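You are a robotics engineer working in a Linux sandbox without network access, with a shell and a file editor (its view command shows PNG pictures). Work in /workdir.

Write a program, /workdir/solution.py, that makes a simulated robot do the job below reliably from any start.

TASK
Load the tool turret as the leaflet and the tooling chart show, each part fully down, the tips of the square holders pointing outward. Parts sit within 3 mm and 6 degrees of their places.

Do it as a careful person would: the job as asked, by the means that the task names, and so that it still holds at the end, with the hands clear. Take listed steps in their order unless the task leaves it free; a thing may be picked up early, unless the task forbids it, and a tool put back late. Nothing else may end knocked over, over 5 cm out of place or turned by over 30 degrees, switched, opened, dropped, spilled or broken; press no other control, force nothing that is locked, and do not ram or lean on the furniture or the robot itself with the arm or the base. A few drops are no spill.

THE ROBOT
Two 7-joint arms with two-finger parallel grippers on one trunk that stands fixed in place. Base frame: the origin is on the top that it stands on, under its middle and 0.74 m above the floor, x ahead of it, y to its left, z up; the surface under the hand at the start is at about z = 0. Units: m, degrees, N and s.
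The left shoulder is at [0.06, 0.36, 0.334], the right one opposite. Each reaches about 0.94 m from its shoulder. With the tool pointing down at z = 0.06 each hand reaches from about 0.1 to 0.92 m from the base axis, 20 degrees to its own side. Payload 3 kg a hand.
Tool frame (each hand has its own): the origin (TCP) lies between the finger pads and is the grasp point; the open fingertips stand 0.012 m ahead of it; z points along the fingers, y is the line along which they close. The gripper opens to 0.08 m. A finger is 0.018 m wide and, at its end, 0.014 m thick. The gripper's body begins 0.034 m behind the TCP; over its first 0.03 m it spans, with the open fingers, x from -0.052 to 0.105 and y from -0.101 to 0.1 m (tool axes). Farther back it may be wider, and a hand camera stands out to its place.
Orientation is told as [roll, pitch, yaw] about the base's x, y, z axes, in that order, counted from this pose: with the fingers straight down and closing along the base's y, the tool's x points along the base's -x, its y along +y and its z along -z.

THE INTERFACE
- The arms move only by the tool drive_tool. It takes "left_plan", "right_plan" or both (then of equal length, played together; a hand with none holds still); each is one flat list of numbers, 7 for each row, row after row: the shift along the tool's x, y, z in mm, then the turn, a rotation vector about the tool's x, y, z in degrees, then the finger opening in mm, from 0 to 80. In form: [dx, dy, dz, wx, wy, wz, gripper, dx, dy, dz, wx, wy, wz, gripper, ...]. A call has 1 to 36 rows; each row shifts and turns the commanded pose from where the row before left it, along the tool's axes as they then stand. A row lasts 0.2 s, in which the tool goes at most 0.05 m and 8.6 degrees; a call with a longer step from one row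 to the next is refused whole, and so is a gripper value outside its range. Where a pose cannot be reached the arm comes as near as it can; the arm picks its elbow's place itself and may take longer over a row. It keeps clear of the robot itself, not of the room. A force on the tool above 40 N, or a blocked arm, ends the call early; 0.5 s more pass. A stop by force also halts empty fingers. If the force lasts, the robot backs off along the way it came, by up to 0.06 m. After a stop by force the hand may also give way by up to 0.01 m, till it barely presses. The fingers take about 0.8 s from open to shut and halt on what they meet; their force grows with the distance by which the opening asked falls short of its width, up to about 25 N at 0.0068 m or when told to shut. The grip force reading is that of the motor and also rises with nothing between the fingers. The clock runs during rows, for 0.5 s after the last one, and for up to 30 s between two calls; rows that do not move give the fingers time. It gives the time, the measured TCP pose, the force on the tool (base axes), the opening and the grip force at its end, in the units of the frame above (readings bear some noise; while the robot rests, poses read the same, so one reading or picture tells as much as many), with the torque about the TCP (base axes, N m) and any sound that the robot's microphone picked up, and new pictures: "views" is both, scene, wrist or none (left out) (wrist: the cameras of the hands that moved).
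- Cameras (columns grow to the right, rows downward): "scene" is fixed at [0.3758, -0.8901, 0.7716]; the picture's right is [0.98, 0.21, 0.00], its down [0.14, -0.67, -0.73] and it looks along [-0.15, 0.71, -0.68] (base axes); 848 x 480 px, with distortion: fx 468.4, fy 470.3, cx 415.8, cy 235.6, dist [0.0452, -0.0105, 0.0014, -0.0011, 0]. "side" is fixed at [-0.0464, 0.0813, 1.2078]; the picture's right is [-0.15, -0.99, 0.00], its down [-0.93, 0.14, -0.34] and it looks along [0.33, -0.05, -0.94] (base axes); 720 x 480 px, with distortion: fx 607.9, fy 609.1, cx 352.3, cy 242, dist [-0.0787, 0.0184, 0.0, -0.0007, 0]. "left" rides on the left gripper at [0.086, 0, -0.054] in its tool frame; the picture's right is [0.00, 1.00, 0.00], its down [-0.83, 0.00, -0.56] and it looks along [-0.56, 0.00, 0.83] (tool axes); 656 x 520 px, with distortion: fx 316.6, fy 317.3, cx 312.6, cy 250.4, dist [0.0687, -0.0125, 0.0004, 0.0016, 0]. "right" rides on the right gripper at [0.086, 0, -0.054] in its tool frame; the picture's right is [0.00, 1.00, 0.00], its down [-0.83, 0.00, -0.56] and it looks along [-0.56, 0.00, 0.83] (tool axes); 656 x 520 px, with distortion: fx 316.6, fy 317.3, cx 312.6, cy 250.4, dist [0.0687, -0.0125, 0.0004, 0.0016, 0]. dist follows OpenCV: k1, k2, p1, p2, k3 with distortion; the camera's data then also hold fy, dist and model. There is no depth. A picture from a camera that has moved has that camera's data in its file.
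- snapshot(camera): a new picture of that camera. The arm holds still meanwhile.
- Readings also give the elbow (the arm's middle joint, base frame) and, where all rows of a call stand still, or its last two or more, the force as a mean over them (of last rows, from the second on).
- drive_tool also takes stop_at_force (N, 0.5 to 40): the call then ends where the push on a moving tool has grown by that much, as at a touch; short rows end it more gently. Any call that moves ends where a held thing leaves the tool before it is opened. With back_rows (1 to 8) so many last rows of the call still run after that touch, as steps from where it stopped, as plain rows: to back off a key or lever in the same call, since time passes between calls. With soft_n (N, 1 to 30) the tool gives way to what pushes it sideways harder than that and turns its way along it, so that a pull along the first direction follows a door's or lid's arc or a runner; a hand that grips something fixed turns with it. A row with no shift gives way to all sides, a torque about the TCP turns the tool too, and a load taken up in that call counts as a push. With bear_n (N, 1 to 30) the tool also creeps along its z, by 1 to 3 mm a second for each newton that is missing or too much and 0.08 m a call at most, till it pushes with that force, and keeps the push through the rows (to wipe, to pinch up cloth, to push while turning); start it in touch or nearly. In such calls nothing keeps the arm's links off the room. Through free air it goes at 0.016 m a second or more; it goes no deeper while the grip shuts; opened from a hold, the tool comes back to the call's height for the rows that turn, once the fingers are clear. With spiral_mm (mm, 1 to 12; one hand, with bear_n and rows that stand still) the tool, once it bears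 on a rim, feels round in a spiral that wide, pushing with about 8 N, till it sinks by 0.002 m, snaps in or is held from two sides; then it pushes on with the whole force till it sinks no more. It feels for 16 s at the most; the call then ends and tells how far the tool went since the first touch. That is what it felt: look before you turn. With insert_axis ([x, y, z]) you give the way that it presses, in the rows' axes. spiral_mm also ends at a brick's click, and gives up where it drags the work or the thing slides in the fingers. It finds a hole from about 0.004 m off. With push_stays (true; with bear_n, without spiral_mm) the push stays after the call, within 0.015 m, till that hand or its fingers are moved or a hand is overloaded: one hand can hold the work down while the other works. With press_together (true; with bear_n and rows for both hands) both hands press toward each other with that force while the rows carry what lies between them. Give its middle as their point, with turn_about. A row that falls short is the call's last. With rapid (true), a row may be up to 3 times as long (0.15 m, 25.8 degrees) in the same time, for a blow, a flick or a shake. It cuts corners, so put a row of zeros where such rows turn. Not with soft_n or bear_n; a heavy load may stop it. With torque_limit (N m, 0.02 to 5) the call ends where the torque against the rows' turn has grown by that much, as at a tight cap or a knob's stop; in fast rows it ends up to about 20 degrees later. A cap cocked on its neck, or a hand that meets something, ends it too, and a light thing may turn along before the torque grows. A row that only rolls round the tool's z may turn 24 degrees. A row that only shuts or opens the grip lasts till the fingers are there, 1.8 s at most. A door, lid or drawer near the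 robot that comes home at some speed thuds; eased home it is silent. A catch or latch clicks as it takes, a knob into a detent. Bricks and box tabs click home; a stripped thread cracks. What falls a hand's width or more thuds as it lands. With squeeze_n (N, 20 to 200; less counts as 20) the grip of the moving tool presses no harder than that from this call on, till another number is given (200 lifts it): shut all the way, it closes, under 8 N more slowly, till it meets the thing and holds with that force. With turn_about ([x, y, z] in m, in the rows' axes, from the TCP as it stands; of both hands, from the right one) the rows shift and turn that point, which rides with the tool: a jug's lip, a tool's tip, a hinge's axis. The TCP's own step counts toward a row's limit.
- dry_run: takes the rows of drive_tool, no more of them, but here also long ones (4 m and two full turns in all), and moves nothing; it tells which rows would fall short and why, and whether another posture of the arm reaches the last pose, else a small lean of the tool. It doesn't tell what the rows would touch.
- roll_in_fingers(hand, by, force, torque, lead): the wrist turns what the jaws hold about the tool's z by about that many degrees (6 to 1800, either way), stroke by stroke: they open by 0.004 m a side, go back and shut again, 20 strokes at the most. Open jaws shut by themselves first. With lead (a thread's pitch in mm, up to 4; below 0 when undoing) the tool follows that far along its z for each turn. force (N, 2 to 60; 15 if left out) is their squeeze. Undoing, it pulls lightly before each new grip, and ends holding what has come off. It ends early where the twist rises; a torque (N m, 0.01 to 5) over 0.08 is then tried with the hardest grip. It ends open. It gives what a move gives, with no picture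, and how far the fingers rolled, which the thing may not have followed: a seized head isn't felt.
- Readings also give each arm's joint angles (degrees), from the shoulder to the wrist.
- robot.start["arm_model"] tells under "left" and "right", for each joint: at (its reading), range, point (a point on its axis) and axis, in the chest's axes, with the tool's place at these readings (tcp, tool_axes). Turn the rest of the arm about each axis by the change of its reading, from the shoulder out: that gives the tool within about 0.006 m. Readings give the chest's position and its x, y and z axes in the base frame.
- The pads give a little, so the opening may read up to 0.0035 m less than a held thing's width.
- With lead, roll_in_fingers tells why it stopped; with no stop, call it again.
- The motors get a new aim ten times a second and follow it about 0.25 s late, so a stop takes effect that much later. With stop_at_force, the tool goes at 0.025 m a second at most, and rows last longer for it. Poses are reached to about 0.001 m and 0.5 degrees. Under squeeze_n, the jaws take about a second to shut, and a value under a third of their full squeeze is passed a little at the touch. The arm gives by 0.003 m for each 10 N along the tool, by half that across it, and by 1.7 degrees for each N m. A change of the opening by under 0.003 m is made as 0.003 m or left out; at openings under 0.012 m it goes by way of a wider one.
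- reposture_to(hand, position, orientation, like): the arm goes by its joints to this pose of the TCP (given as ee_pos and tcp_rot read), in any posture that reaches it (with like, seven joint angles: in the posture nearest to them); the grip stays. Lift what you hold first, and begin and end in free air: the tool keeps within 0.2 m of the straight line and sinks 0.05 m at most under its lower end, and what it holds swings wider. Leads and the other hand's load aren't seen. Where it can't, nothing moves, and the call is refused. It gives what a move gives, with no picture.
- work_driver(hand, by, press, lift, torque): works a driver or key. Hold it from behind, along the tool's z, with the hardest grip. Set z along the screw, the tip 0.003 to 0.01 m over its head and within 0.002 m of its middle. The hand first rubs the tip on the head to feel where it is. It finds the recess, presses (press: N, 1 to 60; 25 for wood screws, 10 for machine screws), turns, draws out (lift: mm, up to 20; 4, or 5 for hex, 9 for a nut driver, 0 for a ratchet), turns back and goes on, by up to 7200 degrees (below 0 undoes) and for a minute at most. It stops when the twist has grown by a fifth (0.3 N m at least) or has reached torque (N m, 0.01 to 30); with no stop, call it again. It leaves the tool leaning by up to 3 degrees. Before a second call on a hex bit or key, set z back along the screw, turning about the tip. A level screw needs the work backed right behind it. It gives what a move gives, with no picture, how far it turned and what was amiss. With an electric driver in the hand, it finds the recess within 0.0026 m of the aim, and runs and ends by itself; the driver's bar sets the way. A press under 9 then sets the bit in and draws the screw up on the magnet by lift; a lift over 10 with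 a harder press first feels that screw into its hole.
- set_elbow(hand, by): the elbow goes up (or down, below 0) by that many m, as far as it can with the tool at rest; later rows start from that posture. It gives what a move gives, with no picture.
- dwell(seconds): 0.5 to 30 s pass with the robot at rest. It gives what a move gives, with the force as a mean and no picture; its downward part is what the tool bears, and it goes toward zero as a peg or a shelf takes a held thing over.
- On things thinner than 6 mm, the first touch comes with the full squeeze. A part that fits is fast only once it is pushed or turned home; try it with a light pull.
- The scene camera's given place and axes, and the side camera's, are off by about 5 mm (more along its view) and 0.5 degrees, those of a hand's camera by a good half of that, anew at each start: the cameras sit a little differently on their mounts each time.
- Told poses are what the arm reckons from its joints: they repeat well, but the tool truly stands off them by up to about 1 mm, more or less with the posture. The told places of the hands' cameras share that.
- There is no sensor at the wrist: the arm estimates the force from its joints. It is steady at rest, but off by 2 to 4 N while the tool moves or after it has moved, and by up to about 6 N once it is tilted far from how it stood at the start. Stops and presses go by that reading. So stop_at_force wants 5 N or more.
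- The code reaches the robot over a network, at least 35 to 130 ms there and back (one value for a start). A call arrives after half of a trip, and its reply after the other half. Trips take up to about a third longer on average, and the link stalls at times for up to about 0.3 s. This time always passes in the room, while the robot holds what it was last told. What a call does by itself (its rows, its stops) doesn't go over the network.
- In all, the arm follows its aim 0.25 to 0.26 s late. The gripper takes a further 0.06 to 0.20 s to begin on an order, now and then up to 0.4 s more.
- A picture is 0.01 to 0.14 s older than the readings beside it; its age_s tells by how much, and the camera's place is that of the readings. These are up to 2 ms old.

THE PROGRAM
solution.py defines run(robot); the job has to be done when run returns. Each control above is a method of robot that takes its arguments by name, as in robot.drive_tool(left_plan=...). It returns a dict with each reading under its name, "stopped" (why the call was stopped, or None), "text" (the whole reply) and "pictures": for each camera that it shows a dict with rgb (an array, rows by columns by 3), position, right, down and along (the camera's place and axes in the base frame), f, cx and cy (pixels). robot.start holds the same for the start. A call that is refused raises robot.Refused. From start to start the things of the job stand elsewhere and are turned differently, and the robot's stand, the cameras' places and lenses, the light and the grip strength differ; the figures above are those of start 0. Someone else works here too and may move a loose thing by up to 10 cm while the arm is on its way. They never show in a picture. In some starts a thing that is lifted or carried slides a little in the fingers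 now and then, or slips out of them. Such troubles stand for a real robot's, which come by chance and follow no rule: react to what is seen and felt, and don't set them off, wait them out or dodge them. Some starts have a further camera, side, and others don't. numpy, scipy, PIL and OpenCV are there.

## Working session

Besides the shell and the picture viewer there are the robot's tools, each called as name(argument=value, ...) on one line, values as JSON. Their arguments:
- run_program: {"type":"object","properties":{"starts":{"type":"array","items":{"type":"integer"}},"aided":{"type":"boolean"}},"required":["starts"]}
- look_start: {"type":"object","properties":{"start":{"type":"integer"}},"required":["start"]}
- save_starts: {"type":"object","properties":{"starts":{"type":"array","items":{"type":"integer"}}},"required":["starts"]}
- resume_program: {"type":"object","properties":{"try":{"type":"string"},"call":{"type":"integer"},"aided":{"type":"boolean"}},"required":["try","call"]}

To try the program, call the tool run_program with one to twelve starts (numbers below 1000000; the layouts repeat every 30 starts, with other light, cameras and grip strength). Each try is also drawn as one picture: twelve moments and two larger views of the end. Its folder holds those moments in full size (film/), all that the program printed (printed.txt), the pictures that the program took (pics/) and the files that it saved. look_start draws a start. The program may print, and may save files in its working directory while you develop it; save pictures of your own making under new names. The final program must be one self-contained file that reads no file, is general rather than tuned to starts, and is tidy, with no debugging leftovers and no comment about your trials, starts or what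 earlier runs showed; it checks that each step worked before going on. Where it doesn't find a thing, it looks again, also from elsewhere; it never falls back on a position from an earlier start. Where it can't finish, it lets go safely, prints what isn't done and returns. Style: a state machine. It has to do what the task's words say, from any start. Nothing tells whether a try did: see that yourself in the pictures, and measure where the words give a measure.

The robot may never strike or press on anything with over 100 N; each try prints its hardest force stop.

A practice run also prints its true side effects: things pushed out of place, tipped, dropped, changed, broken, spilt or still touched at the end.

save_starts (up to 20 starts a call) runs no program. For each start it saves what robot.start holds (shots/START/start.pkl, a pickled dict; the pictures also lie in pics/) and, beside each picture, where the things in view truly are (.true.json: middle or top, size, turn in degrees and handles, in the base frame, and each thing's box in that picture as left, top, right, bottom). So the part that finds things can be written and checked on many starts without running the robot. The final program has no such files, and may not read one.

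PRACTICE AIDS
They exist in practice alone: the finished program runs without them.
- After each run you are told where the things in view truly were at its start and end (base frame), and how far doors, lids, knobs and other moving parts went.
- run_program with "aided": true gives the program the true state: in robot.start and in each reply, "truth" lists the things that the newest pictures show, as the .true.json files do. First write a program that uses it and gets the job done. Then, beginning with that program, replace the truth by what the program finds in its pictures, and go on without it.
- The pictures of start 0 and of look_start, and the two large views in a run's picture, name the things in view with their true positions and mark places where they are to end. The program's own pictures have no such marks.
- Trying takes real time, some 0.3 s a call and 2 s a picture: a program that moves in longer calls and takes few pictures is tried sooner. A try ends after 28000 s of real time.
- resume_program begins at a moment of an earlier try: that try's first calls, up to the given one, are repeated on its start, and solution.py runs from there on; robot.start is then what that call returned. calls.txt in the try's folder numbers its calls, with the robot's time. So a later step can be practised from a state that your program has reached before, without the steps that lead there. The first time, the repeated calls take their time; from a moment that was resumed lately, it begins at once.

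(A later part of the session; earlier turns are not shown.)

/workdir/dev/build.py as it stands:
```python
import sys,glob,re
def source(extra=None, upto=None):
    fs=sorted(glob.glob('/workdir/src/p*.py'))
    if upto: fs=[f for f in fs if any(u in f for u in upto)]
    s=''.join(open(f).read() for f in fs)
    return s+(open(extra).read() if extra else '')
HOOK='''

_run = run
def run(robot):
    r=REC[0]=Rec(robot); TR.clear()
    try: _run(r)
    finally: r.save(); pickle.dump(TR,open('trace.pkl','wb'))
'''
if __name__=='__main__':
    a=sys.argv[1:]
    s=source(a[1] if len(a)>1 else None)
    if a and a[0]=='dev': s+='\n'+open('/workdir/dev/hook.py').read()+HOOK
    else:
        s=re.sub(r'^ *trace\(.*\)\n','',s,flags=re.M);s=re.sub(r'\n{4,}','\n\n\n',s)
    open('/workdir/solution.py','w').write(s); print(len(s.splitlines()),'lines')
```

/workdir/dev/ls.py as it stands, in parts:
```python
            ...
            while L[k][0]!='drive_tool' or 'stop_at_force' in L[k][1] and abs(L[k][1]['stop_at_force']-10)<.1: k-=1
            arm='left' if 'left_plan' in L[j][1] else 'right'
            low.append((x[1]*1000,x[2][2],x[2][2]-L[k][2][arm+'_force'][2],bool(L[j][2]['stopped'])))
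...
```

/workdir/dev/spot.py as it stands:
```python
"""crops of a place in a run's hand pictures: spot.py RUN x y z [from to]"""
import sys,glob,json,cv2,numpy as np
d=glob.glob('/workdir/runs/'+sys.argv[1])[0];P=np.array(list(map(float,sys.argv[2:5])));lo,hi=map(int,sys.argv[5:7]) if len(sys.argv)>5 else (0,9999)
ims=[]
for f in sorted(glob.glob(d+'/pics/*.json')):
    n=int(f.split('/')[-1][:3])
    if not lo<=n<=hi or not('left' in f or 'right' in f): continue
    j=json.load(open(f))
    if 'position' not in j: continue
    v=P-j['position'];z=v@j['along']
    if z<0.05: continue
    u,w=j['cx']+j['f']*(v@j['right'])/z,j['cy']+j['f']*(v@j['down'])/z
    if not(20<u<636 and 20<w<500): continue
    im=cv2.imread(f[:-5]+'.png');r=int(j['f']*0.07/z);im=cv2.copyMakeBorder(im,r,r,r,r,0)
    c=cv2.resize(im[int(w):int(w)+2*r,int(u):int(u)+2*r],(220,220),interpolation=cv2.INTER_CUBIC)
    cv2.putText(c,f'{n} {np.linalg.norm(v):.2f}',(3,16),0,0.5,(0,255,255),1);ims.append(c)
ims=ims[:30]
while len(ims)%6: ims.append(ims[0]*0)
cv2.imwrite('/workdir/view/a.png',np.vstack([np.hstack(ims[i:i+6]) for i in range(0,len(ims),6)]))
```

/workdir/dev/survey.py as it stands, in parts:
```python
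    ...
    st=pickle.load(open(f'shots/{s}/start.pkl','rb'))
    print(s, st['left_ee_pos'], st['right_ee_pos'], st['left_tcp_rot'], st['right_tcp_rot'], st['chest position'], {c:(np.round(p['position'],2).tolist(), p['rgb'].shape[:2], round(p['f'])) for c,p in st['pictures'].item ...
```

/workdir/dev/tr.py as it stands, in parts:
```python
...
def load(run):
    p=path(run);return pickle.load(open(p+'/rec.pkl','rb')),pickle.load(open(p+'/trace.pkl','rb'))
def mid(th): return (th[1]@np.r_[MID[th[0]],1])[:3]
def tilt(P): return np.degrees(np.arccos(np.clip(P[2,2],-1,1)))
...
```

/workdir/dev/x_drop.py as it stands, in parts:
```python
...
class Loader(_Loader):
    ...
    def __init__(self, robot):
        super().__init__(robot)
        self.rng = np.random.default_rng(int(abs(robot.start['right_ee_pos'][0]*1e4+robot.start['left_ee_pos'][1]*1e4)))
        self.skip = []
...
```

run_program(starts=[280,281,282,283,284,285,286,287,288,289], aided=false)

```text
start 280: the program ran to its end; ended at 626 s after 407 calls; force stops 0; side effects: none; picture: runs/045_start280/film.png
truly, at the start (base frame, m): round tool holder middle [0.215, 0.292, 0.034], turned 128.0 degrees; round tool holder middle [0.175, 0.168, 0.034], turned 93.0 degrees; round tool holder middle [0.44, -0.583, 0.034], turned 65.0 degrees; round tool holder middle [0.406, -0.233, 0.034], turned 158.0 degrees; square tool holder middle [0.375, 0.059, 0.033], turned -85.0 degrees; square tool holder middle [0.157, -0.239, 0.033], turned -88.0 degrees; blanking stopper middle [0.333, 0.384, 0.022], turned 176.0 degrees; blanking stopper middle [0.32, -0.595, 0.022], turned -2.0 degrees; reducing sleeve middle [0.159, -0.033, 0.019], turned 119.0 degrees; reducing sleeve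 middle [0.223, -0.232, 0.019], turned -77.0 degrees; twist drill middle [0.389, 0.317, 0.062], turned -91.0 degrees; reamer middle [0.289, -0.524, 0.049], turned -86.0 degrees; boring bar middle [0.444, 0.316, 0.05], turned -91.0 degrees; stock stop middle [0.428, -0.454, 0.034], turned -129.0 degrees; leaflet middle [0.626, -0.015, 0.133], turned -91.0 degrees; tool stand middle [0.389, 0.317, 0.016], turned -91.0 degrees
truly, at the end (base frame, m): round tool holder middle [0.426, -0.1, 0.058], turned 177.0 degrees; round tool holder middle [0.401, -0.161, 0.058], turned 135.0 degrees; round tool holder middle [0.34, -0.014, 0.058], turned 118.0 degrees; round tool holder middle [0.279, -0.161, 0.058], turned 83.0 degrees; square tool holder middle [0.242, -0.1, 0.057], turned 180.0 degrees; square tool holder middle [0.41, -0.031, 0.057], turned 45.0 degrees; blanking stopper middle [0.34, -0.186, 0.058], turned 102.0 degrees; blanking stopper middle [0.279, -0.039, 0.058], turned -5.0 degrees; reducing sleeve middle [0.425, -0.1, 0.085], turned 159.0 degrees; reducing sleeve middle [0.279, -0.161, 0.085], turned 17.0 degrees; twist drill middle [0.279, -0.161, 0.122], turned -34.0 degrees; reamer middle [0.425, -0.1, 0.109], turned -42.0 degrees; boring bar middle [0.401, -0.161, 0.11], turned -59.0 degrees; stock stop middle [0.34, -0.015, 0.098], turned -43.0 degrees
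The turret is loaded.

start 281: the program ran to its end; ended at 683 s after 439 calls; force stops 0; side effects: none; picture: runs/045_start281/film.png
truly, at the start (base frame, m): round tool holder middle [0.47, -0.107, 0.034], turned 45.0 degrees; round tool holder middle [0.177, 0.206, 0.034], turned -62.0 degrees; round tool holder middle [0.463, -0.628, 0.034], turned -122.0 degrees; round tool holder middle [0.373, -0.369, 0.034], turned -10.0 degrees; square tool holder middle [0.105, 0.018, 0.033], turned 96.0 degrees; square tool holder middle [0.452, -0.306, 0.033], turned -105.0 degrees; blanking stopper middle [0.317, 0.294, 0.022], turned -107.0 degrees; blanking stopper middle [0.183, -0.616, 0.022], turned -98.0 degrees; reducing sleeve middle [0.474, -0.036, 0.019], turned 161.0 degrees; reducing sleeve middle [0.269, -0.714, 0.019], turned -154.0 degrees; twist drill middle [0.334, 0.199, 0.062], turned -82.0 degrees; reamer middle [0.306, -0.601, 0.049], turned -91.0 degrees; boring bar middle [0.388, 0.207, 0.05], turned -82.0 degrees; stock stop middle [0.206, -0.247, 0.034], turned 85.0 degrees; leaflet middle [0.615, -0.137, 0.133], turned -89.0 degrees; holder stand middle [0.295, -0.475, 0.019], turned -90.0 degrees
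truly, at the end (base frame, m): round tool holder middle [0.279, -0.261, 0.058], turned -109.0 degrees; round tool holder middle [0.426, -0.2, 0.058], turned -19.0 degrees; round tool holder middle [0.401, -0.261, 0.058], turned -93.0 degrees; round tool holder middle [0.34, -0.114, 0.058], turned 138.0 degrees; square tool holder middle [0.409, -0.13, 0.057], turned 45.0 degrees; square tool holder middle [0.242, -0.2, 0.057], turned 180.0 degrees; blanking stopper middle [0.34, -0.286, 0.058], turned -120.0 degrees; blanking stopper middle [0.279, -0.139, 0.058], turned 40.0 degrees; reducing sleeve middle [0.279, -0.261, 0.085], turned 11.0 degrees; reducing sleeve middle [0.426, -0.2, 0.085], turned -140.0 degrees; twist drill middle [0.278, -0.261, 0.122], turned -82.0 degrees; reamer middle [0.426, -0.199, 0.109], turned 3.0 degrees; boring bar middle [0.4, -0.261, 0.11], turned 58.0 degrees; stock stop middle [0.34, -0.114, 0.098], turned 34.0 degrees; tool stand middle [0.306, -0.601, 0.016], turned -91.0 degrees
grip: a sleeve is not where it was
The turret is loaded.

start 282: the program ran to its end; ended at 848 s after 514 calls; force stops 0; side effects: none; picture: runs/045_start282/film.png
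truly, at the start (base frame, m): round tool holder middle [0.215, -0.132, 0.034], turned 29.0 degrees; round tool holder middle [0.413, -0.08, 0.034], turned -59.0 degrees; round tool holder middle [0.153, -0.496, 0.034], turned 101.0 degrees; round tool holder middle [0.462, -0.515, 0.034], turned 116.0 degrees; square tool holder middle [0.547, 0.135, 0.033], turned 54.0 degrees; square tool holder middle [0.264, -0.736, 0.033], turned 155.0 degrees; blanking stopper middle [0.409, 0.044, 0.022], turned 109.0 degrees; blanking stopper middle [0.339, -0.341, 0.022], turned -88.0 degrees; reducing sleeve middle [0.324, 0.297, 0.019], turned -88.0 degrees; reducing sleeve middle [0.215, -0.641, 0.019], turned -3.0 degrees; twist drill middle [0.378, 0.228, 0.062], turned -90.0 degrees; reamer middle [0.358, -0.599, 0.049], turned -81.0 degrees; boring bar middle [0.433, 0.228, 0.05], turned -90.0 degrees; stock stop middle [0.41, -0.349, 0.034], turned -149.0 degrees; leaflet middle [0.579, -0.184, 0.133], turned -84.0 degrees; holder stand middle [0.295, 0.075, 0.019], turned -90.0 degrees
truly, at the end (base frame, m): round tool holder middle [0.426, -0.2, 0.058], turned -117.0 degrees; round tool holder middle [0.279, -0.26, 0.058], turned -65.0 degrees; round tool holder middle [0.34, -0.114, 0.058], turned -121.0 degrees; round tool holder middle [0.401, -0.261, 0.058], turned 115.0 degrees; square tool holder middle [0.242, -0.2, 0.057], turned 180.0 degrees; square tool holder middle [0.409, -0.13, 0.057], turned 45.0 degrees; blanking stopper middle [0.34, -0.286, 0.058], turned 81.0 degrees; blanking stopper middle [0.279, -0.139, 0.058], turned -26.0 degrees; reducing sleeve middle [0.279, -0.26, 0.085], turned -87.0 degrees; reducing sleeve middle [0.426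, -0.2, 0.085], turned 39.0 degrees; twist drill middle [0.279, -0.261, 0.122], turned -100.0 degrees; reamer middle [0.426, -0.2, 0.109], turned -31.0 degrees; boring bar middle [0.401, -0.261, 0.11], turned 61.0 degrees; stock stop middle [0.34, -0.114, 0.098], turned -94.0 degrees; tool stand middle [0.359, -0.598, 0.016], turned -81.0 degrees
grip: a round holder is not where it was
carry: the left arm was stopped (stopped (left hand): the held thing left the tool; the commanded pose is now the measured one)
The turret is loaded.

start 283: the program ran to its end; ended at 684 s after 432 calls; force stops 0; side effects: none; picture: runs/045_start283/film.png
truly, at the start (base frame, m): round tool holder middle [0.47, -0.058, 0.034], turned 146.0 degrees; round tool holder middle [0.183, -0.269, 0.034], turned -28.0 degrees; round tool holder middle [0.144, -0.614, 0.034], turned 63.0 degrees; round tool holder middle [0.451, -0.292, 0.034], turned -132.0 degrees; square tool holder middle [0.17, -0.052, 0.033], turned -6.0 degrees; square tool holder middle [0.117, -0.532, 0.02], turned 122.0 degrees; blanking stopper middle [0.181, -0.123, 0.022], turned -21.0 degrees; blanking stopper middle [0.459, -0.511, 0.022], turned -113.0 degrees; reducing sleeve middle [0.081, 0.021, 0.019], turned 102.0 degrees; reducing sleeve middle [0.384, -0.545, 0.019], turned 26.0 degrees; twist drill middle [0.275, 0.228, 0.062], turned -116.0 degrees; reamer middle [0.335, -0.608, 0.049], turned -93.0 degrees; boring bar middle [0.324, 0.205, 0.05], turned -116.0 degrees; stock stop middle [0.376, -0.428, 0.034], turned 56.0 degrees; leaflet middle [0.631, -0.145, 0.133], turned -87.0 degrees; tooling chart middle [0.597, -0.547, 0.133], turned -90.0 degrees
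truly, at the end (base frame, m): round tool holder middle [0.279, -0.26, 0.058], turned 6.0 degrees; round tool holder middle [0.34, -0.114, 0.058], turned -79.0 degrees; round tool holder middle [0.426, -0.2, 0.058], turned 156.0 degrees; round tool holder middle [0.401, -0.26, 0.058], turned -128.0 degrees; square tool holder middle [0.242, -0.2, 0.057], turned 180.0 degrees; square tool holder middle [0.409, -0.13, 0.057], turned 45.0 degrees; blanking stopper middle [0.34, -0.286, 0.058], turned -82.0 degrees; blanking stopper middle [0.279, -0.139, 0.058], turned -52.0 degrees; reducing sleeve middle [0.426, -0.2, 0.085], turned 101.0 degrees; reducing sleeve middle [0.279, -0.26, 0.085], turned 69.0 degrees; twist drill middle [0.279, -0.26, 0.122], turned -36.0 degrees; reamer middle [0.426, -0.2, 0.109], turned -14.0 degrees; boring bar middle [0.4, -0.26, 0.11], turned -88.0 degrees; stock stop middle [0.34, -0.114, 0.098], turned 102.0 degrees; tool stand middle [0.335, -0.608, 0.016], turned -93.0 degrees
The turret is loaded.

start 284: the program ran to its end; ended at 1057 s after 654 calls; force stops 0; side effects: none; picture: runs/045_start284/film.png
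truly, at the start (base frame, m): round tool holder middle [0.152, 0.043, 0.034], turned 7.0 degrees; round tool holder middle [0.393, 0.103, 0.034], turned -103.0 degrees; round tool holder middle [0.431, -0.432, 0.034], turned 135.0 degrees; round tool holder middle [0.205, -0.161, 0.034], turned 59.0 degrees; square tool holder middle [0.391, 0.3, 0.033], turned 55.0 degrees; square tool holder middle [0.123, -0.157, 0.033], turned -162.0 degrees; blanking stopper middle [0.159, 0.186, 0.022], turned 0.0 degrees; blanking stopper middle [0.142, -0.473, 0.022], turned 105.0 degrees; reducing sleeve middle [0.377, 0.184, 0.019], turned 135.0 degrees; reducing sleeve middle [0.366, -0.134, 0.019], turned -141.0 degrees; twist drill middle [0.263, 0.426, 0.062], turned -108.0 degrees; reamer middle [0.276, -0.398, 0.049], turned -96.0 degrees; boring bar middle [0.316, 0.409, 0.05], turned -108.0 degrees; stock stop middle [0.241, -0.492, 0.034], turned 41.0 degrees; leaflet middle [0.555, 0.074, 0.133], turned -85.0 degrees; tool stand middle [0.263, 0.426, 0.016], turned -108.0 degrees
truly, at the end (base frame, m): round tool holder middle [0.229, -0.061, 0.058], turned -14.0 degrees; round tool holder middle [0.29, 0.086, 0.058], turned -109.0 degrees; round tool holder middle [0.351, -0.061, 0.058], turned -54.0 degrees; round tool holder middle [0.376, 0.0, 0.058], turned -21.0 degrees; square tool holder middle [0.192, 0.0, 0.057], turned -180.0 degrees; square tool holder middle [0.36, 0.069, 0.057], turned 44.0 degrees; blanking stopper middle [0.29, -0.086, 0.058], turned 1.0 degrees; blanking stopper middle [0.229, 0.061, 0.058], turned -79.0 degrees; reducing sleeve middle [0.229, -0.06, 0.085], turned 119.0 degrees; reducing sleeve middle [0.376, 0.0,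 0.085], turned -142.0 degrees; twist drill middle [0.229, -0.06, 0.122], turned -31.0 degrees; reamer middle [0.376, -0.001, 0.109], turned -70.0 degrees; boring bar middle [0.351, -0.06, 0.11], turned -48.0 degrees; stock stop middle [0.289, 0.086, 0.098], turned -152.0 degrees
grip: a round holder is not where it was
lift: the round holder slipped out
carry: the right arm was stopped (stopped (right hand): the held thing left the tool; the commanded pose is now the measured one)
carry: the left arm was stopped (stopped (left hand): the held thing left the tool; the commanded pose is now the measured one)
The turret is loaded.

start 285: the program ran to its end; ended at 723 s after 468 calls; force stops 0; side effects: none; picture: runs/045_start285/film.png
truly, at the start (base frame, m): round tool holder middle [0.106, 0.181, 0.034], turned 166.0 degrees; round tool holder middle [0.327, 0.174, 0.02], turned 12.0 degrees; round tool holder middle [0.211, -0.525, 0.034], turned -149.0 degrees; round tool holder middle [0.126, -0.207, 0.034], turned -31.0 degrees; square tool holder middle [0.45, 0.248, 0.033], turned -164.0 degrees; square tool holder middle [0.14, 0.009, 0.033], turned -95.0 degrees; blanking stopper middle [0.223, 0.085, 0.022], turned 37.0 degrees; blanking stopper middle [0.197, -0.322, 0.022], turned 169.0 degrees; reducing sleeve middle [0.187, 0.408, 0.019], turned -62.0 degrees; reducing sleeve middle [0.486, -0.074, 0.019], turned 100.0 degrees; twist drill middle [0.321, 0.438, 0.062], turned -112.0 degrees; reamer middle [0.299, -0.396, 0.049], turned -95.0 degrees; boring bar middle [0.372, 0.417, 0.05], turned -112.0 degrees; stock stop middle [0.373, -0.469, 0.034], turned 160.0 degrees; leaflet middle [0.63, 0.128, 0.133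], turned -94.0 degrees; tool stand middle [0.321, 0.438, 0.016], turned -112.0 degrees
truly, at the end (base frame, m): round tool holder middle [0.279, -0.061, 0.058], turned -107.0 degrees; round tool holder middle [0.34, 0.086, 0.058], turned 143.0 degrees; round tool holder middle [0.426, 0.0, 0.058], turned 142.0 degrees; round tool holder middle [0.401, -0.061, 0.058], turned 59.0 degrees; square tool holder middle [0.241, 0.0, 0.057], turned 180.0 degrees; square tool holder middle [0.409, 0.07, 0.057], turned 45.0 degrees; blanking stopper middle [0.279, 0.061, 0.058], turned 53.0 degrees; blanking stopper middle [0.34, -0.086, 0.058], turned -115.0 degrees; reducing sleeve middle [0.189, 0.406, 0.019], turned -71.0 degrees; reducing sleeve middle [0.279, -0.061, 0.085], turned 102.0 degrees; twist drill middle [0.321, 0.438, 0.062], turned -112.0 degrees; reamer middle [0.299, -0.396, 0.049], turned -95.0 degrees; boring bar middle [0.372, 0.417, 0.05], turned -112.0 degrees; stock stop middle [0.373, -0.469, 0.034], turned 160.0 degrees
Not done: sleeve in station 5, stock stop in station 7, boring bar in station 4, reamer in station 5, twist drill in station 2

start 286: the program ran to its end; ended at 614 s after 401 calls; force stops 0; side effects: none; picture: runs/045_start286/film.png
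truly, at the start (base frame, m): round tool holder middle [0.492, 0.207, 0.034], turned -90.0 degrees; round tool holder middle [0.278, 0.034, 0.034], turned 52.0 degrees; round tool holder middle [0.41, -0.313, 0.034], turned -92.0 degrees; round tool holder middle [0.188, -0.094, 0.034], turned 66.0 degrees; square tool holder middle [0.323, 0.418, 0.033], turned -72.0 degrees; square tool holder middle [0.127, -0.201, 0.033], turned 147.0 degrees; blanking stopper middle [0.176, 0.069, 0.022], turned -57.0 degrees; blanking stopper middle [0.204, -0.011, 0.022], turned 24.0 degrees; reducing sleeve middle [0.101, 0.236, 0.019], turned 35.0 degrees; reducing sleeve middle [0.186, -0.566, 0.019], turned -70.0 degrees; twist drill middle [0.335, 0.288, 0.062], turned -88.0 degrees; reamer middle [0.376, -0.53, 0.049], turned -56.0 degrees; boring bar middle [0.39, 0.29, 0.05], turned -88.0 degrees; stock stop middle [0.266, -0.22, 0.034], turned 96.0 degrees; leaflet middle [0.637, -0.068, 0.133], turned -95.0 degrees; holder stand middle [0.295, 0.175, 0.019], turned -90.0 degrees
truly, at the end (base frame, m): round tool holder middle [0.279, -0.161, 0.058], turned -138.0 degrees; round tool holder middle [0.34, -0.014, 0.058], turned 28.0 degrees; round tool holder middle [0.401, -0.161, 0.058], turned -33.0 degrees; round tool holder middle [0.426, -0.1, 0.058], turned -145.0 degrees; square tool holder middle [0.242, -0.1, 0.057], turned 180.0 degrees; square tool holder middle [0.41, -0.031, 0.057], turned 45.0 degrees; blanking stopper middle [0.279, -0.039, 0.058], turned 89.0 degrees; blanking stopper middle [0.34, -0.186, 0.058], turned 39.0 degrees; reducing sleeve middle [0.279, -0.16, 0.085], turned 124.0 degrees; reducing sleeve middle [0.426, -0.1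, 0.085], turned -162.0 degrees; twist drill middle [0.279, -0.16, 0.122], turned 19.0 degrees; reamer middle [0.425, -0.1, 0.109], turned 3.0 degrees; boring bar middle [0.401, -0.161, 0.11], turned -42.0 degrees; stock stop middle [0.341, -0.014, 0.098], turned 137.0 degrees
The turret is loaded.

start 287: the program ran to its end; ended at 706 s after 447 calls; force stops 0; side effects: none; picture: runs/045_start287/film.png
truly, at the start (base frame, m): round tool holder middle [0.182, 0.702, 0.034], turned -173.0 degrees; round tool holder middle [0.415, 0.356, 0.034], turned -90.0 degrees; round tool holder middle [0.198, 0.135, 0.034], turned 17.0 degrees; round tool holder middle [0.146, 0.213, 0.034], turned -2.0 degrees; square tool holder middle [0.148, 0.532, 0.033], turned -156.0 degrees; square tool holder middle [0.347, 0.041, 0.033], turned 88.0 degrees; blanking stopper middle [0.439, 0.534, 0.022], turned 125.0 degrees; blanking stopper middle [0.446, -0.111, 0.022], turned 158.0 degrees; reducing sleeve middle [0.192, 0.405, 0.019], turned -153.0 degrees; reducing sleeve middle [0.206, 0.063, 0.019], turned -104.0 degrees; twist drill middle [0.33, 0.609, 0.062], turned -97.0 degrees; reamer middle [0.204, -0.215, 0.049], turned -116.0 degrees; boring bar middle [0.385, 0.603, 0.05], turned -97.0 degrees; stock stop middle [0.127, 0.063, 0.034], turned 115.0 degrees; leaflet middle [0.561, 0.279, 0.133], turned -87.0 degrees; tooling chart middle [0.65, -0.213, 0.133], turned -93.0 degrees
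truly, at the end (base frame, m): round tool holder middle [0.34, 0.286, 0.058], turned 114.0 degrees; round tool holder middle [0.279, 0.14, 0.058], turned -127.0 degrees; round tool holder middle [0.4, 0.14, 0.058], turned -68.0 degrees; round tool holder middle [0.426, 0.2, 0.058], turned -79.0 degrees; square tool holder middle [0.41, 0.269, 0.057], turned 45.0 degrees; square tool holder middle [0.242, 0.2, 0.057], turned 180.0 degrees; blanking stopper middle [0.279, 0.261, 0.058], turned 90.0 degrees; blanking stopper middle [0.34, 0.114, 0.058], turned 130.0 degrees; reducing sleeve middle [0.426, 0.2, 0.085], turned 109.0 degrees; reducing sleeve middle [0.28, 0.14, 0.085], turned -71.0 degrees; twist drill middle [0.28, 0.14, 0.122], turned -135.0 degrees; reamer middle [0.426, 0.2, 0.109], turned 28.0 degrees; boring bar middle [0.4, 0.14, 0.11], turned -146.0 degrees; stock stop middle [0.34, 0.286, 0.098], turned 56.0 degrees; tool stand middle [0.33, 0.609, 0.016], turned -97.0 degrees
The turret is loaded.

start 288: the program ran to its end; ended at 986 s after 570 calls; force stops 0; side effects: none; picture: runs/045_start288/film.png
truly, at the start (base frame, m): round tool holder middle [0.534, 0.64, 0.034], turned 91.0 degrees; round tool holder middle [0.401, 0.348, 0.034], turned -76.0 degrees; round tool holder middle [0.186, 0.164, 0.034], turned 71.0 degrees; round tool holder middle [0.43, -0.018, 0.034], turned -179.0 degrees; square tool holder middle [0.09, 0.573, 0.033], turned -20.0 degrees; square tool holder middle [0.229, 0.081, 0.033], turned -173.0 degrees; blanking stopper middle [0.177, 0.718, 0.022], turned 98.0 degrees; blanking stopper middle [0.107, 0.108, 0.022], turned 92.0 degrees; reducing sleeve middle [0.434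, 0.697, 0.019], turned 126.0 degrees; reducing sleeve middle [0.366, 0.102, 0.019], turned 59.0 degrees; twist drill middle [0.274, 0.643, 0.062], turned -86.0 degrees; reamer middle [0.275, -0.146, 0.049], turned -91.0 degrees; boring bar middle [0.329, 0.646, 0.05], turned -86.0 degrees; stock stop middle [0.141, -0.188, 0.034], turned 37.0 degrees; holder stand middle [0.245, 0.525, 0.019], turned -90.0 degrees; tool stand middle [0.274, 0.643, 0.016], turned -86.0 degrees
truly, at the end (base frame, m): round tool holder middle [0.376, 0.25, 0.058], turned 144.0 degrees; round tool holder middle [0.351, 0.189, 0.058], turned -138.0 degrees; round tool holder middle [0.29, 0.336, 0.058], turned -169.0 degrees; round tool holder middle [0.229, 0.189, 0.058], turned -28.0 degrees; square tool holder middle [0.359, 0.319, 0.057], turned 45.0 degrees; square tool holder middle [0.192, 0.25, 0.057], turned -180.0 degrees; blanking stopper middle [0.229, 0.311, 0.058], turned 4.0 degrees; blanking stopper middle [0.29, 0.164, 0.058], turned -7.0 degrees; reducing sleeve middle [0.376, 0.25, 0.085], turned 129.0 degrees; reducing sleeve middle [0.229, 0.189, 0.085], turned 47.0 degrees; twist drill middle [0.229, 0.189, 0.122], turned -161.0 degrees; reamer middle [0.375, 0.25, 0.109], turned -117.0 degrees; boring bar middle [0.351, 0.189, 0.11], turned -118.0 degrees; stock stop middle [0.29, 0.336, 0.098], turned -13.0 degrees; tool stand middle [0.275, 0.642, 0.016], turned -86.0 degrees; holder stand middle [0.245, 0.525, 0.019], turned -90.0 degrees
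grip: a square holder is not where it was
The turret is loaded.

start 289: the program ran to its end; ended at 704 s after 447 calls; force stops 0; side effects: none; picture: runs/045_start289/film.png
truly, at the start (base frame, m): round tool holder middle [0.473, 0.191, 0.034], turned 40.0 degrees; round tool holder middle [0.336, 0.246, 0.034], turned -58.0 degrees; round tool holder middle [0.19, 0.04, 0.034], turned 6.0 degrees; round tool holder middle [0.452, -0.122, 0.034], turned 65.0 degrees; square tool holder middle [0.441, 0.419, 0.033], turned 54.0 degrees; square tool holder middle [0.302, -0.04, 0.033], turned 153.0 degrees; blanking stopper middle [0.388, 0.321, 0.022], turned -59.0 degrees; blanking stopper middle [0.357, -0.361, 0.022], turned 81.0 degrees; reducing sleeve middle [0.148, 0.24, 0.019], turned -78.0 degrees; reducing sleeve middle [0.09, -0.198, 0.019], turned -147.0 degrees; twist drill middle [0.218, 0.532, 0.062], turned -85.0 degrees; reamer middle [0.319, -0.296, 0.049], turned -93.0 degrees; boring bar middle [0.273, 0.536, 0.05], turned -85.0 degrees; stock stop middle [0.452, -0.229, 0.034], turned -130.0 degrees; leaflet middle [0.647, 0.162, 0.133], turned -93.0 degrees; tooling chart middle [0.598, -0.249, 0.133], turned -92.0 degrees
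truly, at the end (base frame, m): round tool holder middle [0.401, 0.039, 0.058], turned -6.0 degrees; round tool holder middle [0.426, 0.1, 0.058], turned -165.0 degrees; round tool holder middle [0.34, 0.186, 0.058], turned 49.0 degrees; round tool holder middle [0.28, 0.039, 0.058], turned 85.0 degrees; square tool holder middle [0.241, 0.1, 0.057], turned -180.0 degrees; square tool holder middle [0.41, 0.169, 0.057], turned 45.0 degrees; blanking stopper middle [0.34, 0.014, 0.058], turned 12.0 degrees; blanking stopper middle [0.279, 0.161, 0.058], turned -137.0 degrees; reducing sleeve middle [0.28, 0.039, 0.085], turned -9.0 degrees; reducing sleeve middle [0.425, 0.1, 0.085], turned -163.0 degrees; twist drill middle [0.28, 0.039, 0.122], turned -164.0 degrees; reamer middle [0.425, 0.1, 0.109], turned -34.0 degrees; boring bar middle [0.401, 0.04, 0.11], turned -89.0 degrees; stock stop middle [0.34, 0.186, 0.098], turned 88.0 degrees; tool stand middle [0.218, 0.532, 0.016], turned -85.0 degrees
carry: the right arm was stopped (stopped (right hand): the held thing left the tool; the commanded pose is now the measured one)
align: the stock stop slipped out
The turret is loaded.
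```

```bash
cd /workdir; sed -n '235,470p' runs/045_start285/calls.txt | awk '{printf "%s%s ", ($1%10==0? $1":"int($2)" ":""), ($4=="snapshot"?"S":($4=="drive_tool"?"D":"R"))}'; echo; python dev/spot.py 045_start285 0.187 0.408 0.019 200 999
```

```text
R S D D S 240:380 D D D D S D R R S D 250:399 D S D D D S R R R R 260:410 R R R R S D D S D D 270:425 D D S D R R D R R R 280:444 S D D S D D D S R R 290:455 S D D S D D D D S D 300:487 R R R R R S D D D D 310:506 R R R S R S R S R S 320:519 R S R S R S R R R S 330:532 R S R S R S R S R S 340:543 R S R S R R R S R S 350:562 R S R R R R S R R R 360:580 R S R R S R S R S R 370:593 R R S R S R S R S R 380:604 S R S R S R S R R R 390:624 S R S R S R S R R S 400:637 R S R S R S R R R S 410:651 R S R S R S R S R S 420:662 R S R S R R R S R S 430:681 R S R S R S R S R S 440:694 R S R R R S R S R S 450:708 R S R S R S R S R S 460:723 R 
```

View /workdir/view/a.png

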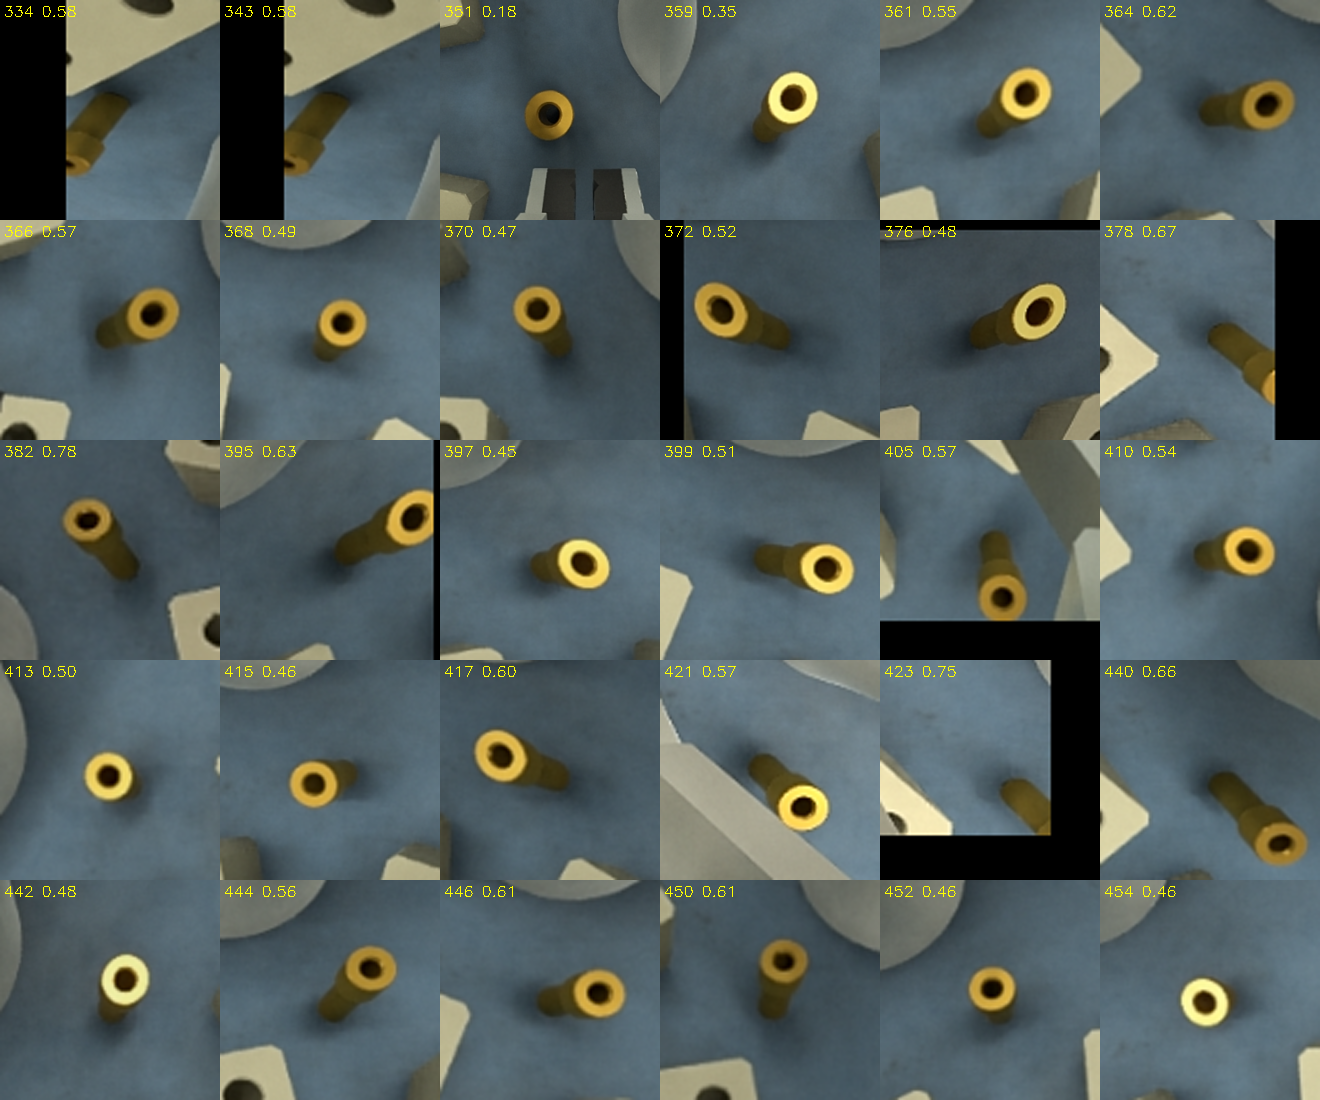

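```bash
cd /workdir; python dev/build.py dev; cd dev; export OMP_NUM_THREADS=1 OPENBLAS_NUM_THREADS=1; for r in 038_start255 031_start225 023_start135; do python tr.py $r -q | grep -E "sleeve|NUDGE|TROUBLE" | cut -c1-170; echo; done
```

```text
2301 lines
174 !! TROUBLE the round holder slipped out
334 == PLAN sleeve [486. -72.  19.] tilt 0 left lean 0 cost 2.8 job 2 q [  27   29   18  114  -14   39 -154]
361 == PLAN sleeve [187. 409.  19.] tilt 0 left lean 60 cost 10.5 job 5 q [-45  -1  -3 168  21  72   6]

265 == PLAN sleeve [486. -74.  19.] tilt 0 left lean 0 cost 2.8 job 2 q [  27   29   19  114  -14   39 -154]
291 == PLAN sleeve [186. 407.  19.] tilt 0 right lean 45 cost 8.5 job 5 q [ 46  76  52  54  -6  68 -97]
330 !! TROUBLE the right arm was stopped (stopped (right hand): the held thing left the tool; the commanded pose is now the measured one)

299 == PLAN sleeve [487. -74.  19.] tilt 0 left lean 0 cost 2.8 job 2 q [  26   29   20  114  -15   39 -154]
325 == PLAN sleeve [186. 408.  19.] tilt 0 right lean 45 cost 8.3 job 5 q [ 47  77  53  53  -7  69 -97]
```

resume_program(try="045_start285", call=298, aided=true)

```text
start 285: the program ran to its end; ended at 1043 s after 358 calls; force stops 0; side effects: none; picture: runs/046_start285/film.png
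truly, at the start (base frame, m): round tool holder middle [0.106, 0.181, 0.034], turned 166.0 degrees; round tool holder middle [0.327, 0.174, 0.02], turned 12.0 degrees; round tool holder middle [0.211, -0.525, 0.034], turned -149.0 degrees; round tool holder middle [0.126, -0.207, 0.034], turned -31.0 degrees; square tool holder middle [0.45, 0.248, 0.033], turned -164.0 degrees; square tool holder middle [0.14, 0.009, 0.033], turned -95.0 degrees; blanking stopper middle [0.223, 0.085, 0.022], turned 37.0 degrees; blanking stopper middle [0.197, -0.322, 0.022], turned 169.0 degrees; reducing sleeve middle [0.187, 0.408, 0.019], turned -62.0 degrees; reducing sleeve middle [0.486, -0.074, 0.019], turned 100.0 degrees; twist drill middle [0.321, 0.438, 0.062], turned -112.0 degrees; reamer middle [0.299, -0.396, 0.049], turned -95.0 degrees; boring bar middle [0.372, 0.417, 0.05], turned -112.0 degrees; stock stop middle [0.373, -0.469, 0.034], turned 160.0 degrees; leaflet middle [0.63, 0.128, 0.133], turned -94.0 degrees; tool stand middle [0.321, 0.438, 0.016], turned -112.0 degrees
truly, at the end (base frame, m): round tool holder middle [0.279, -0.061, 0.058], turned -107.0 degrees; round tool holder middle [0.34, 0.086, 0.058], turned 144.0 degrees; round tool holder middle [0.426, 0.0, 0.058], turned 142.0 degrees; round tool holder middle [0.401, -0.061, 0.058], turned 61.0 degrees; square tool holder middle [0.241, 0.0, 0.057], turned 180.0 degrees; square tool holder middle [0.409, 0.07, 0.057], turned 45.0 degrees; blanking stopper middle [0.279, 0.061, 0.058], turned 53.0 degrees; blanking stopper middle [0.34, -0.086, 0.058], turned -115.0 degrees; reducing sleeve middle [0.19, 0.404, 0.019], turned -74.0 degrees; reducing sleeve middle [0.279, -0.06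, 0.085], turned 104.0 degrees; twist drill middle [0.321, 0.438, 0.062], turned -112.0 degrees; reamer middle [0.299, -0.396, 0.049], turned -95.0 degrees; boring bar middle [0.372, 0.417, 0.05], turned -112.0 degrees; stock stop middle [0.373, -0.469, 0.034], turned 160.0 degrees
Not done: sleeve in station 5, stock stop in station 7, boring bar in station 4, reamer in station 5, twist drill in station 2
```

```bash
cd /workdir; cp dev/final_d.py solution.py; cd dev; python tr.py 046_start285 -q | cut -c1-200
```

```text
53 --REVIEW cpu 22 real 79
102 == PLAN sleeve [278. -59.  85.] tilt 7 left lean 7 cost 1.4 job None q [ 46   4  17 137  -3  46  21]
121 lower short 1.6 [0. 0. 0.] 
124 == PLAN None
124 --REVIEW cpu 38 real 177
165 == PLAN sleeve [540. 479.  19.] tilt 0 left lean 0 cost 1.7 job 2 q [-22  13   8 139  -4  29 -10]
187 == PLAN sleeve [187. 408.  19.] tilt 0 left lean 42 cost 16.7 job None q [ 61  72 -86 168  66 107 -35]
205 --NUDGE cpu 68 real 297
209 --REVIEW cpu 68 real 303
250 == PLAN None
250 --REVIEW cpu 75 real 350
286 == PLAN None
286 --REVIEW cpu 80 real 391
322 == PLAN None
322 --REVIEW cpu 87 real 429
358 == PLAN None
358 --LET_GO cpu 95 real 468
calls 359 cpu 95 real 468
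```

```bash
cd /workdir/dev; export OMP_NUM_THREADS=1 OPENBLAS_NUM_THREADS=1; python - <<'E'
from tr import *
L,T=load('046_start285')
p=[t[3] for t in T if t[2]=='plan' and t[0]==187][0];print(p['tool'].round(3),p['goal'])
for i in range(203,216):
    n,kw,r=L[i][:3]
    if n=='snapshot': print(i,'snap');continue
    if isinstance(r,str): print(i,n,r[:200]);continue
    print(i,n,len(kw.get('left_plan',[]))//7,r['left_ee_pos'],r['left_tcp_rot'],r['left_force'],r['left_joint angles'],(r['stopped'] or '')[:100])
    if 205<i<210: print('     ',r['text'][:420].replace('\n',' | '))
for t in T:
    if t[0]>=209 and t[2]=='lead' and t[3][0]=='sleeve' and t[4][3]>0.3: print(t[0],mid(t[3]).round(3),round(tilt(t[3][1])),t[4])
    if t[0]>=209 and t[2]=='review': print(t[0],'review',[mid(x).round(3) for x in t[3]['things'] if x[0]=='sleeve'])
E
```

```text
[[-0.25 -0.94 -0.22  0.18]
 [-0.7   0.33 -0.63  0.44]
 [ 0.67  0.   -0.74  0.03]
 [ 0.    0.    0.    1.  ]] [ 0.02 -0.02  0.  ]
203 reposture_to 0 [0.2106, 0.697, 0.1147] [-11.4, 1.8, 46.9] [-0.8, -1.1, 0.2] [9.8, -3.3, -78.6, 157.7, 13.7, 29.5, -33.8] 
204 reposture_to 0 [0.1791, 0.443, 0.1021] [0.3, 42.1, 70.6] [0.0, -1.9, 0.0] [61.4, 69.1, -86.4, 168.3, 65.2, 103.8, -34.0] 
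205 snap
206 drive_tool 1 [0.179, 0.4442, 0.1021] [-0.4, 42.0, 71.2] [-0.4, -2.2, -0.2] [60.7, 69.0, -86.6, 168.5, 65.5, 103.8, -34.0] 
      clock: 824.5 | left_ee_pos: [0.179, 0.4442, 0.1021] | left_tcp_rot: [-0.4, 42.0, 71.2] | left_force: [-0.4, -2.2, -0.2] | left_wrist_torque: [-0.14, 0.22, -0.15] | left_width: 0.0058 | left_finger_force: 0.1 | left_joint angles: [60.7, 69.0, -86.6, 168.5, 65.5, 103.8, -34.0] | left_elbow: [0.2768, 0.142, 0.443] | right_ee_pos: [0.2264, -0.7167, 0.4221] | right_tcp_rot: [0.0, 0.2, -51.8] | right_force: [0.1, -1.0, 0.3] | right_wrist_torque: 
207 drive_tool 16 [0.1793, 0.4436, 0.0266] [0.3, 42.1, 71.5] [0.5, -0.3, 0.6] [51.4, 69.3, -67.5, 164.1, 79.5, 97.4, -36.4] 
      clock: 828.5 | left_ee_pos: [0.1793, 0.4436, 0.0266] | left_tcp_rot: [0.3, 42.1, 71.5] | left_force: [0.5, -0.3, 0.6] | left_wrist_torque: [-0.09, 0.26, -0.02] | left_width: 0.0058 | left_finger_force: 0.0 | left_joint angles: [51.4, 69.3, -67.5, 164.1, 79.5, 97.4, -36.4] | left_elbow: [0.311, 0.168, 0.416] | right_ee_pos: [0.2265, -0.7167, 0.4221] | right_tcp_rot: [0.0, 0.2, -51.8] | right_force: [0.1, -1.0, 0.3] | right_wrist_torque: [0.1
208 drive_tool 7 [0.1962, 0.4239, 0.0273] [-0.2, 41.9, 71.2] [-1.0, -0.5, -1.4] [56.4, 66.5, -68.1, 165.1, 81.4, 97.0, -32.0] 
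      clock: 830.4 | left_ee_pos: [0.1962, 0.4239, 0.0273] | left_tcp_rot: [-0.2, 41.9, 71.2] | left_force: [-1.0, -0.5, -1.4] | left_wrist_torque: [-0.23, 0.37, 0.0] | left_width: 0.0058 | left_finger_force: 0.1 | left_joint angles: [56.4, 66.5, -68.1, 165.1, 81.4, 97.0, -32.0] | left_elbow: [0.2911, 0.151, 0.4321] | right_ee_pos: [0.2264, -0.7167, 0.4221] | right_tcp_rot: [0.0, 0.2, -51.8] | right_force: [0.0, -1.0, 0.3] | right_wrist_torque: [
209 drive_tool 5 [0.1958, 0.4245, 0.1029] [-0.3, 41.8, 71.2] [0.6, -1.8, -0.2] [67.2, 66.6, -88.2, 169.4, 67.3, 103.6, -28.2] 
      clock: 832.0 | left_ee_pos: [0.1958, 0.4245, 0.1029] | left_tcp_rot: [-0.3, 41.8, 71.2] | left_force: [0.6, -1.8, -0.2] | left_wrist_torque: [-0.03, 0.27, -0.32] | left_width: 0.0058 | left_finger_force: 0.1 | left_joint angles: [67.2, 66.6, -88.2, 169.4, 67.3, 103.6, -28.2] | left_elbow: [0.2489, 0.1241, 0.4571] | right_ee_pos: [0.2264, -0.7168, 0.4222] | right_tcp_rot: [0.0, 0.2, -51.8] | right_force: [0.1, -1.0, 0.4] | right_wrist_torque
210 reposture_to it found no way there; nothing moved
211 drive_tool 2 [0.1959, 0.425, 0.1255] [-0.3, 41.8, 71.2] [-0.9, -1.0, -0.5] [69.6, 67.5, -94.4, 169.8, 62.7, 106.0, -27.3] 
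212 reposture_to 0 [0.4145, 0.5587, 0.1661] [9.1, 38.7, 66.7] [0.5, -0.9, -1.0] [33.7, 39.1, -72.8, 124.4, 38.4, 92.1, -1.5] 
213 reposture_to 0 [0.5895, 0.763, 0.5457] [-19.9, -8.1, 70.0] [1.1, -1.1, 0.2] [-3.6, 13.9, -44.4, 78.7, 25.2, 76.5, 19.9] 
214 reposture_to 0 [0.6455, 0.2161, 0.4088] [-6.7, 9.0, 2.3] [-0.3, 0.5, -0.2] [25.0, 12.7, -15.9, 90.0, 11.9, 85.4, 10.3] 
215 reposture_to 0 [0.2721, -0.1091, 0.3347] [0.0, 25.8, -66.7] [-0.4, -0.2, 1.7] [53.5, 10.9, 13.4, 101.7, -2.3, 93.5, 0.9] 
249 [0.19 0.4  0.02] 0 [0.   0.79 0.79 0.67]
249 [0.19 0.41 0.02] 180 [0.   0.52 0.64 0.37]
250 review [array([ 0.28, -0.06,  0.09])]
285 [0.19 0.4  0.02] 0 [0.   0.85 0.85 0.73]
285 [0.18 0.4  0.02] 180 [0.   0.54 0.67 0.3 ]
286 review [array([ 0.28, -0.06,  0.09])]
321 [0.19 0.4  0.02] 0 [0.   0.76 0.76 0.67]
321 [0.18 0.41 0.02] 180 [0.   0.51 0.63 0.35]
322 review [array([ 0.28, -0.06,  0.09])]
357 [0.19 0.4  0.02] 0 [0.   0.73 0.74 0.72]
357 [0.19 0.4  0.02] 180 [0.   0.47 0.63 0.33]
358 review [array([ 0.28, -0.06,  0.09])]
```

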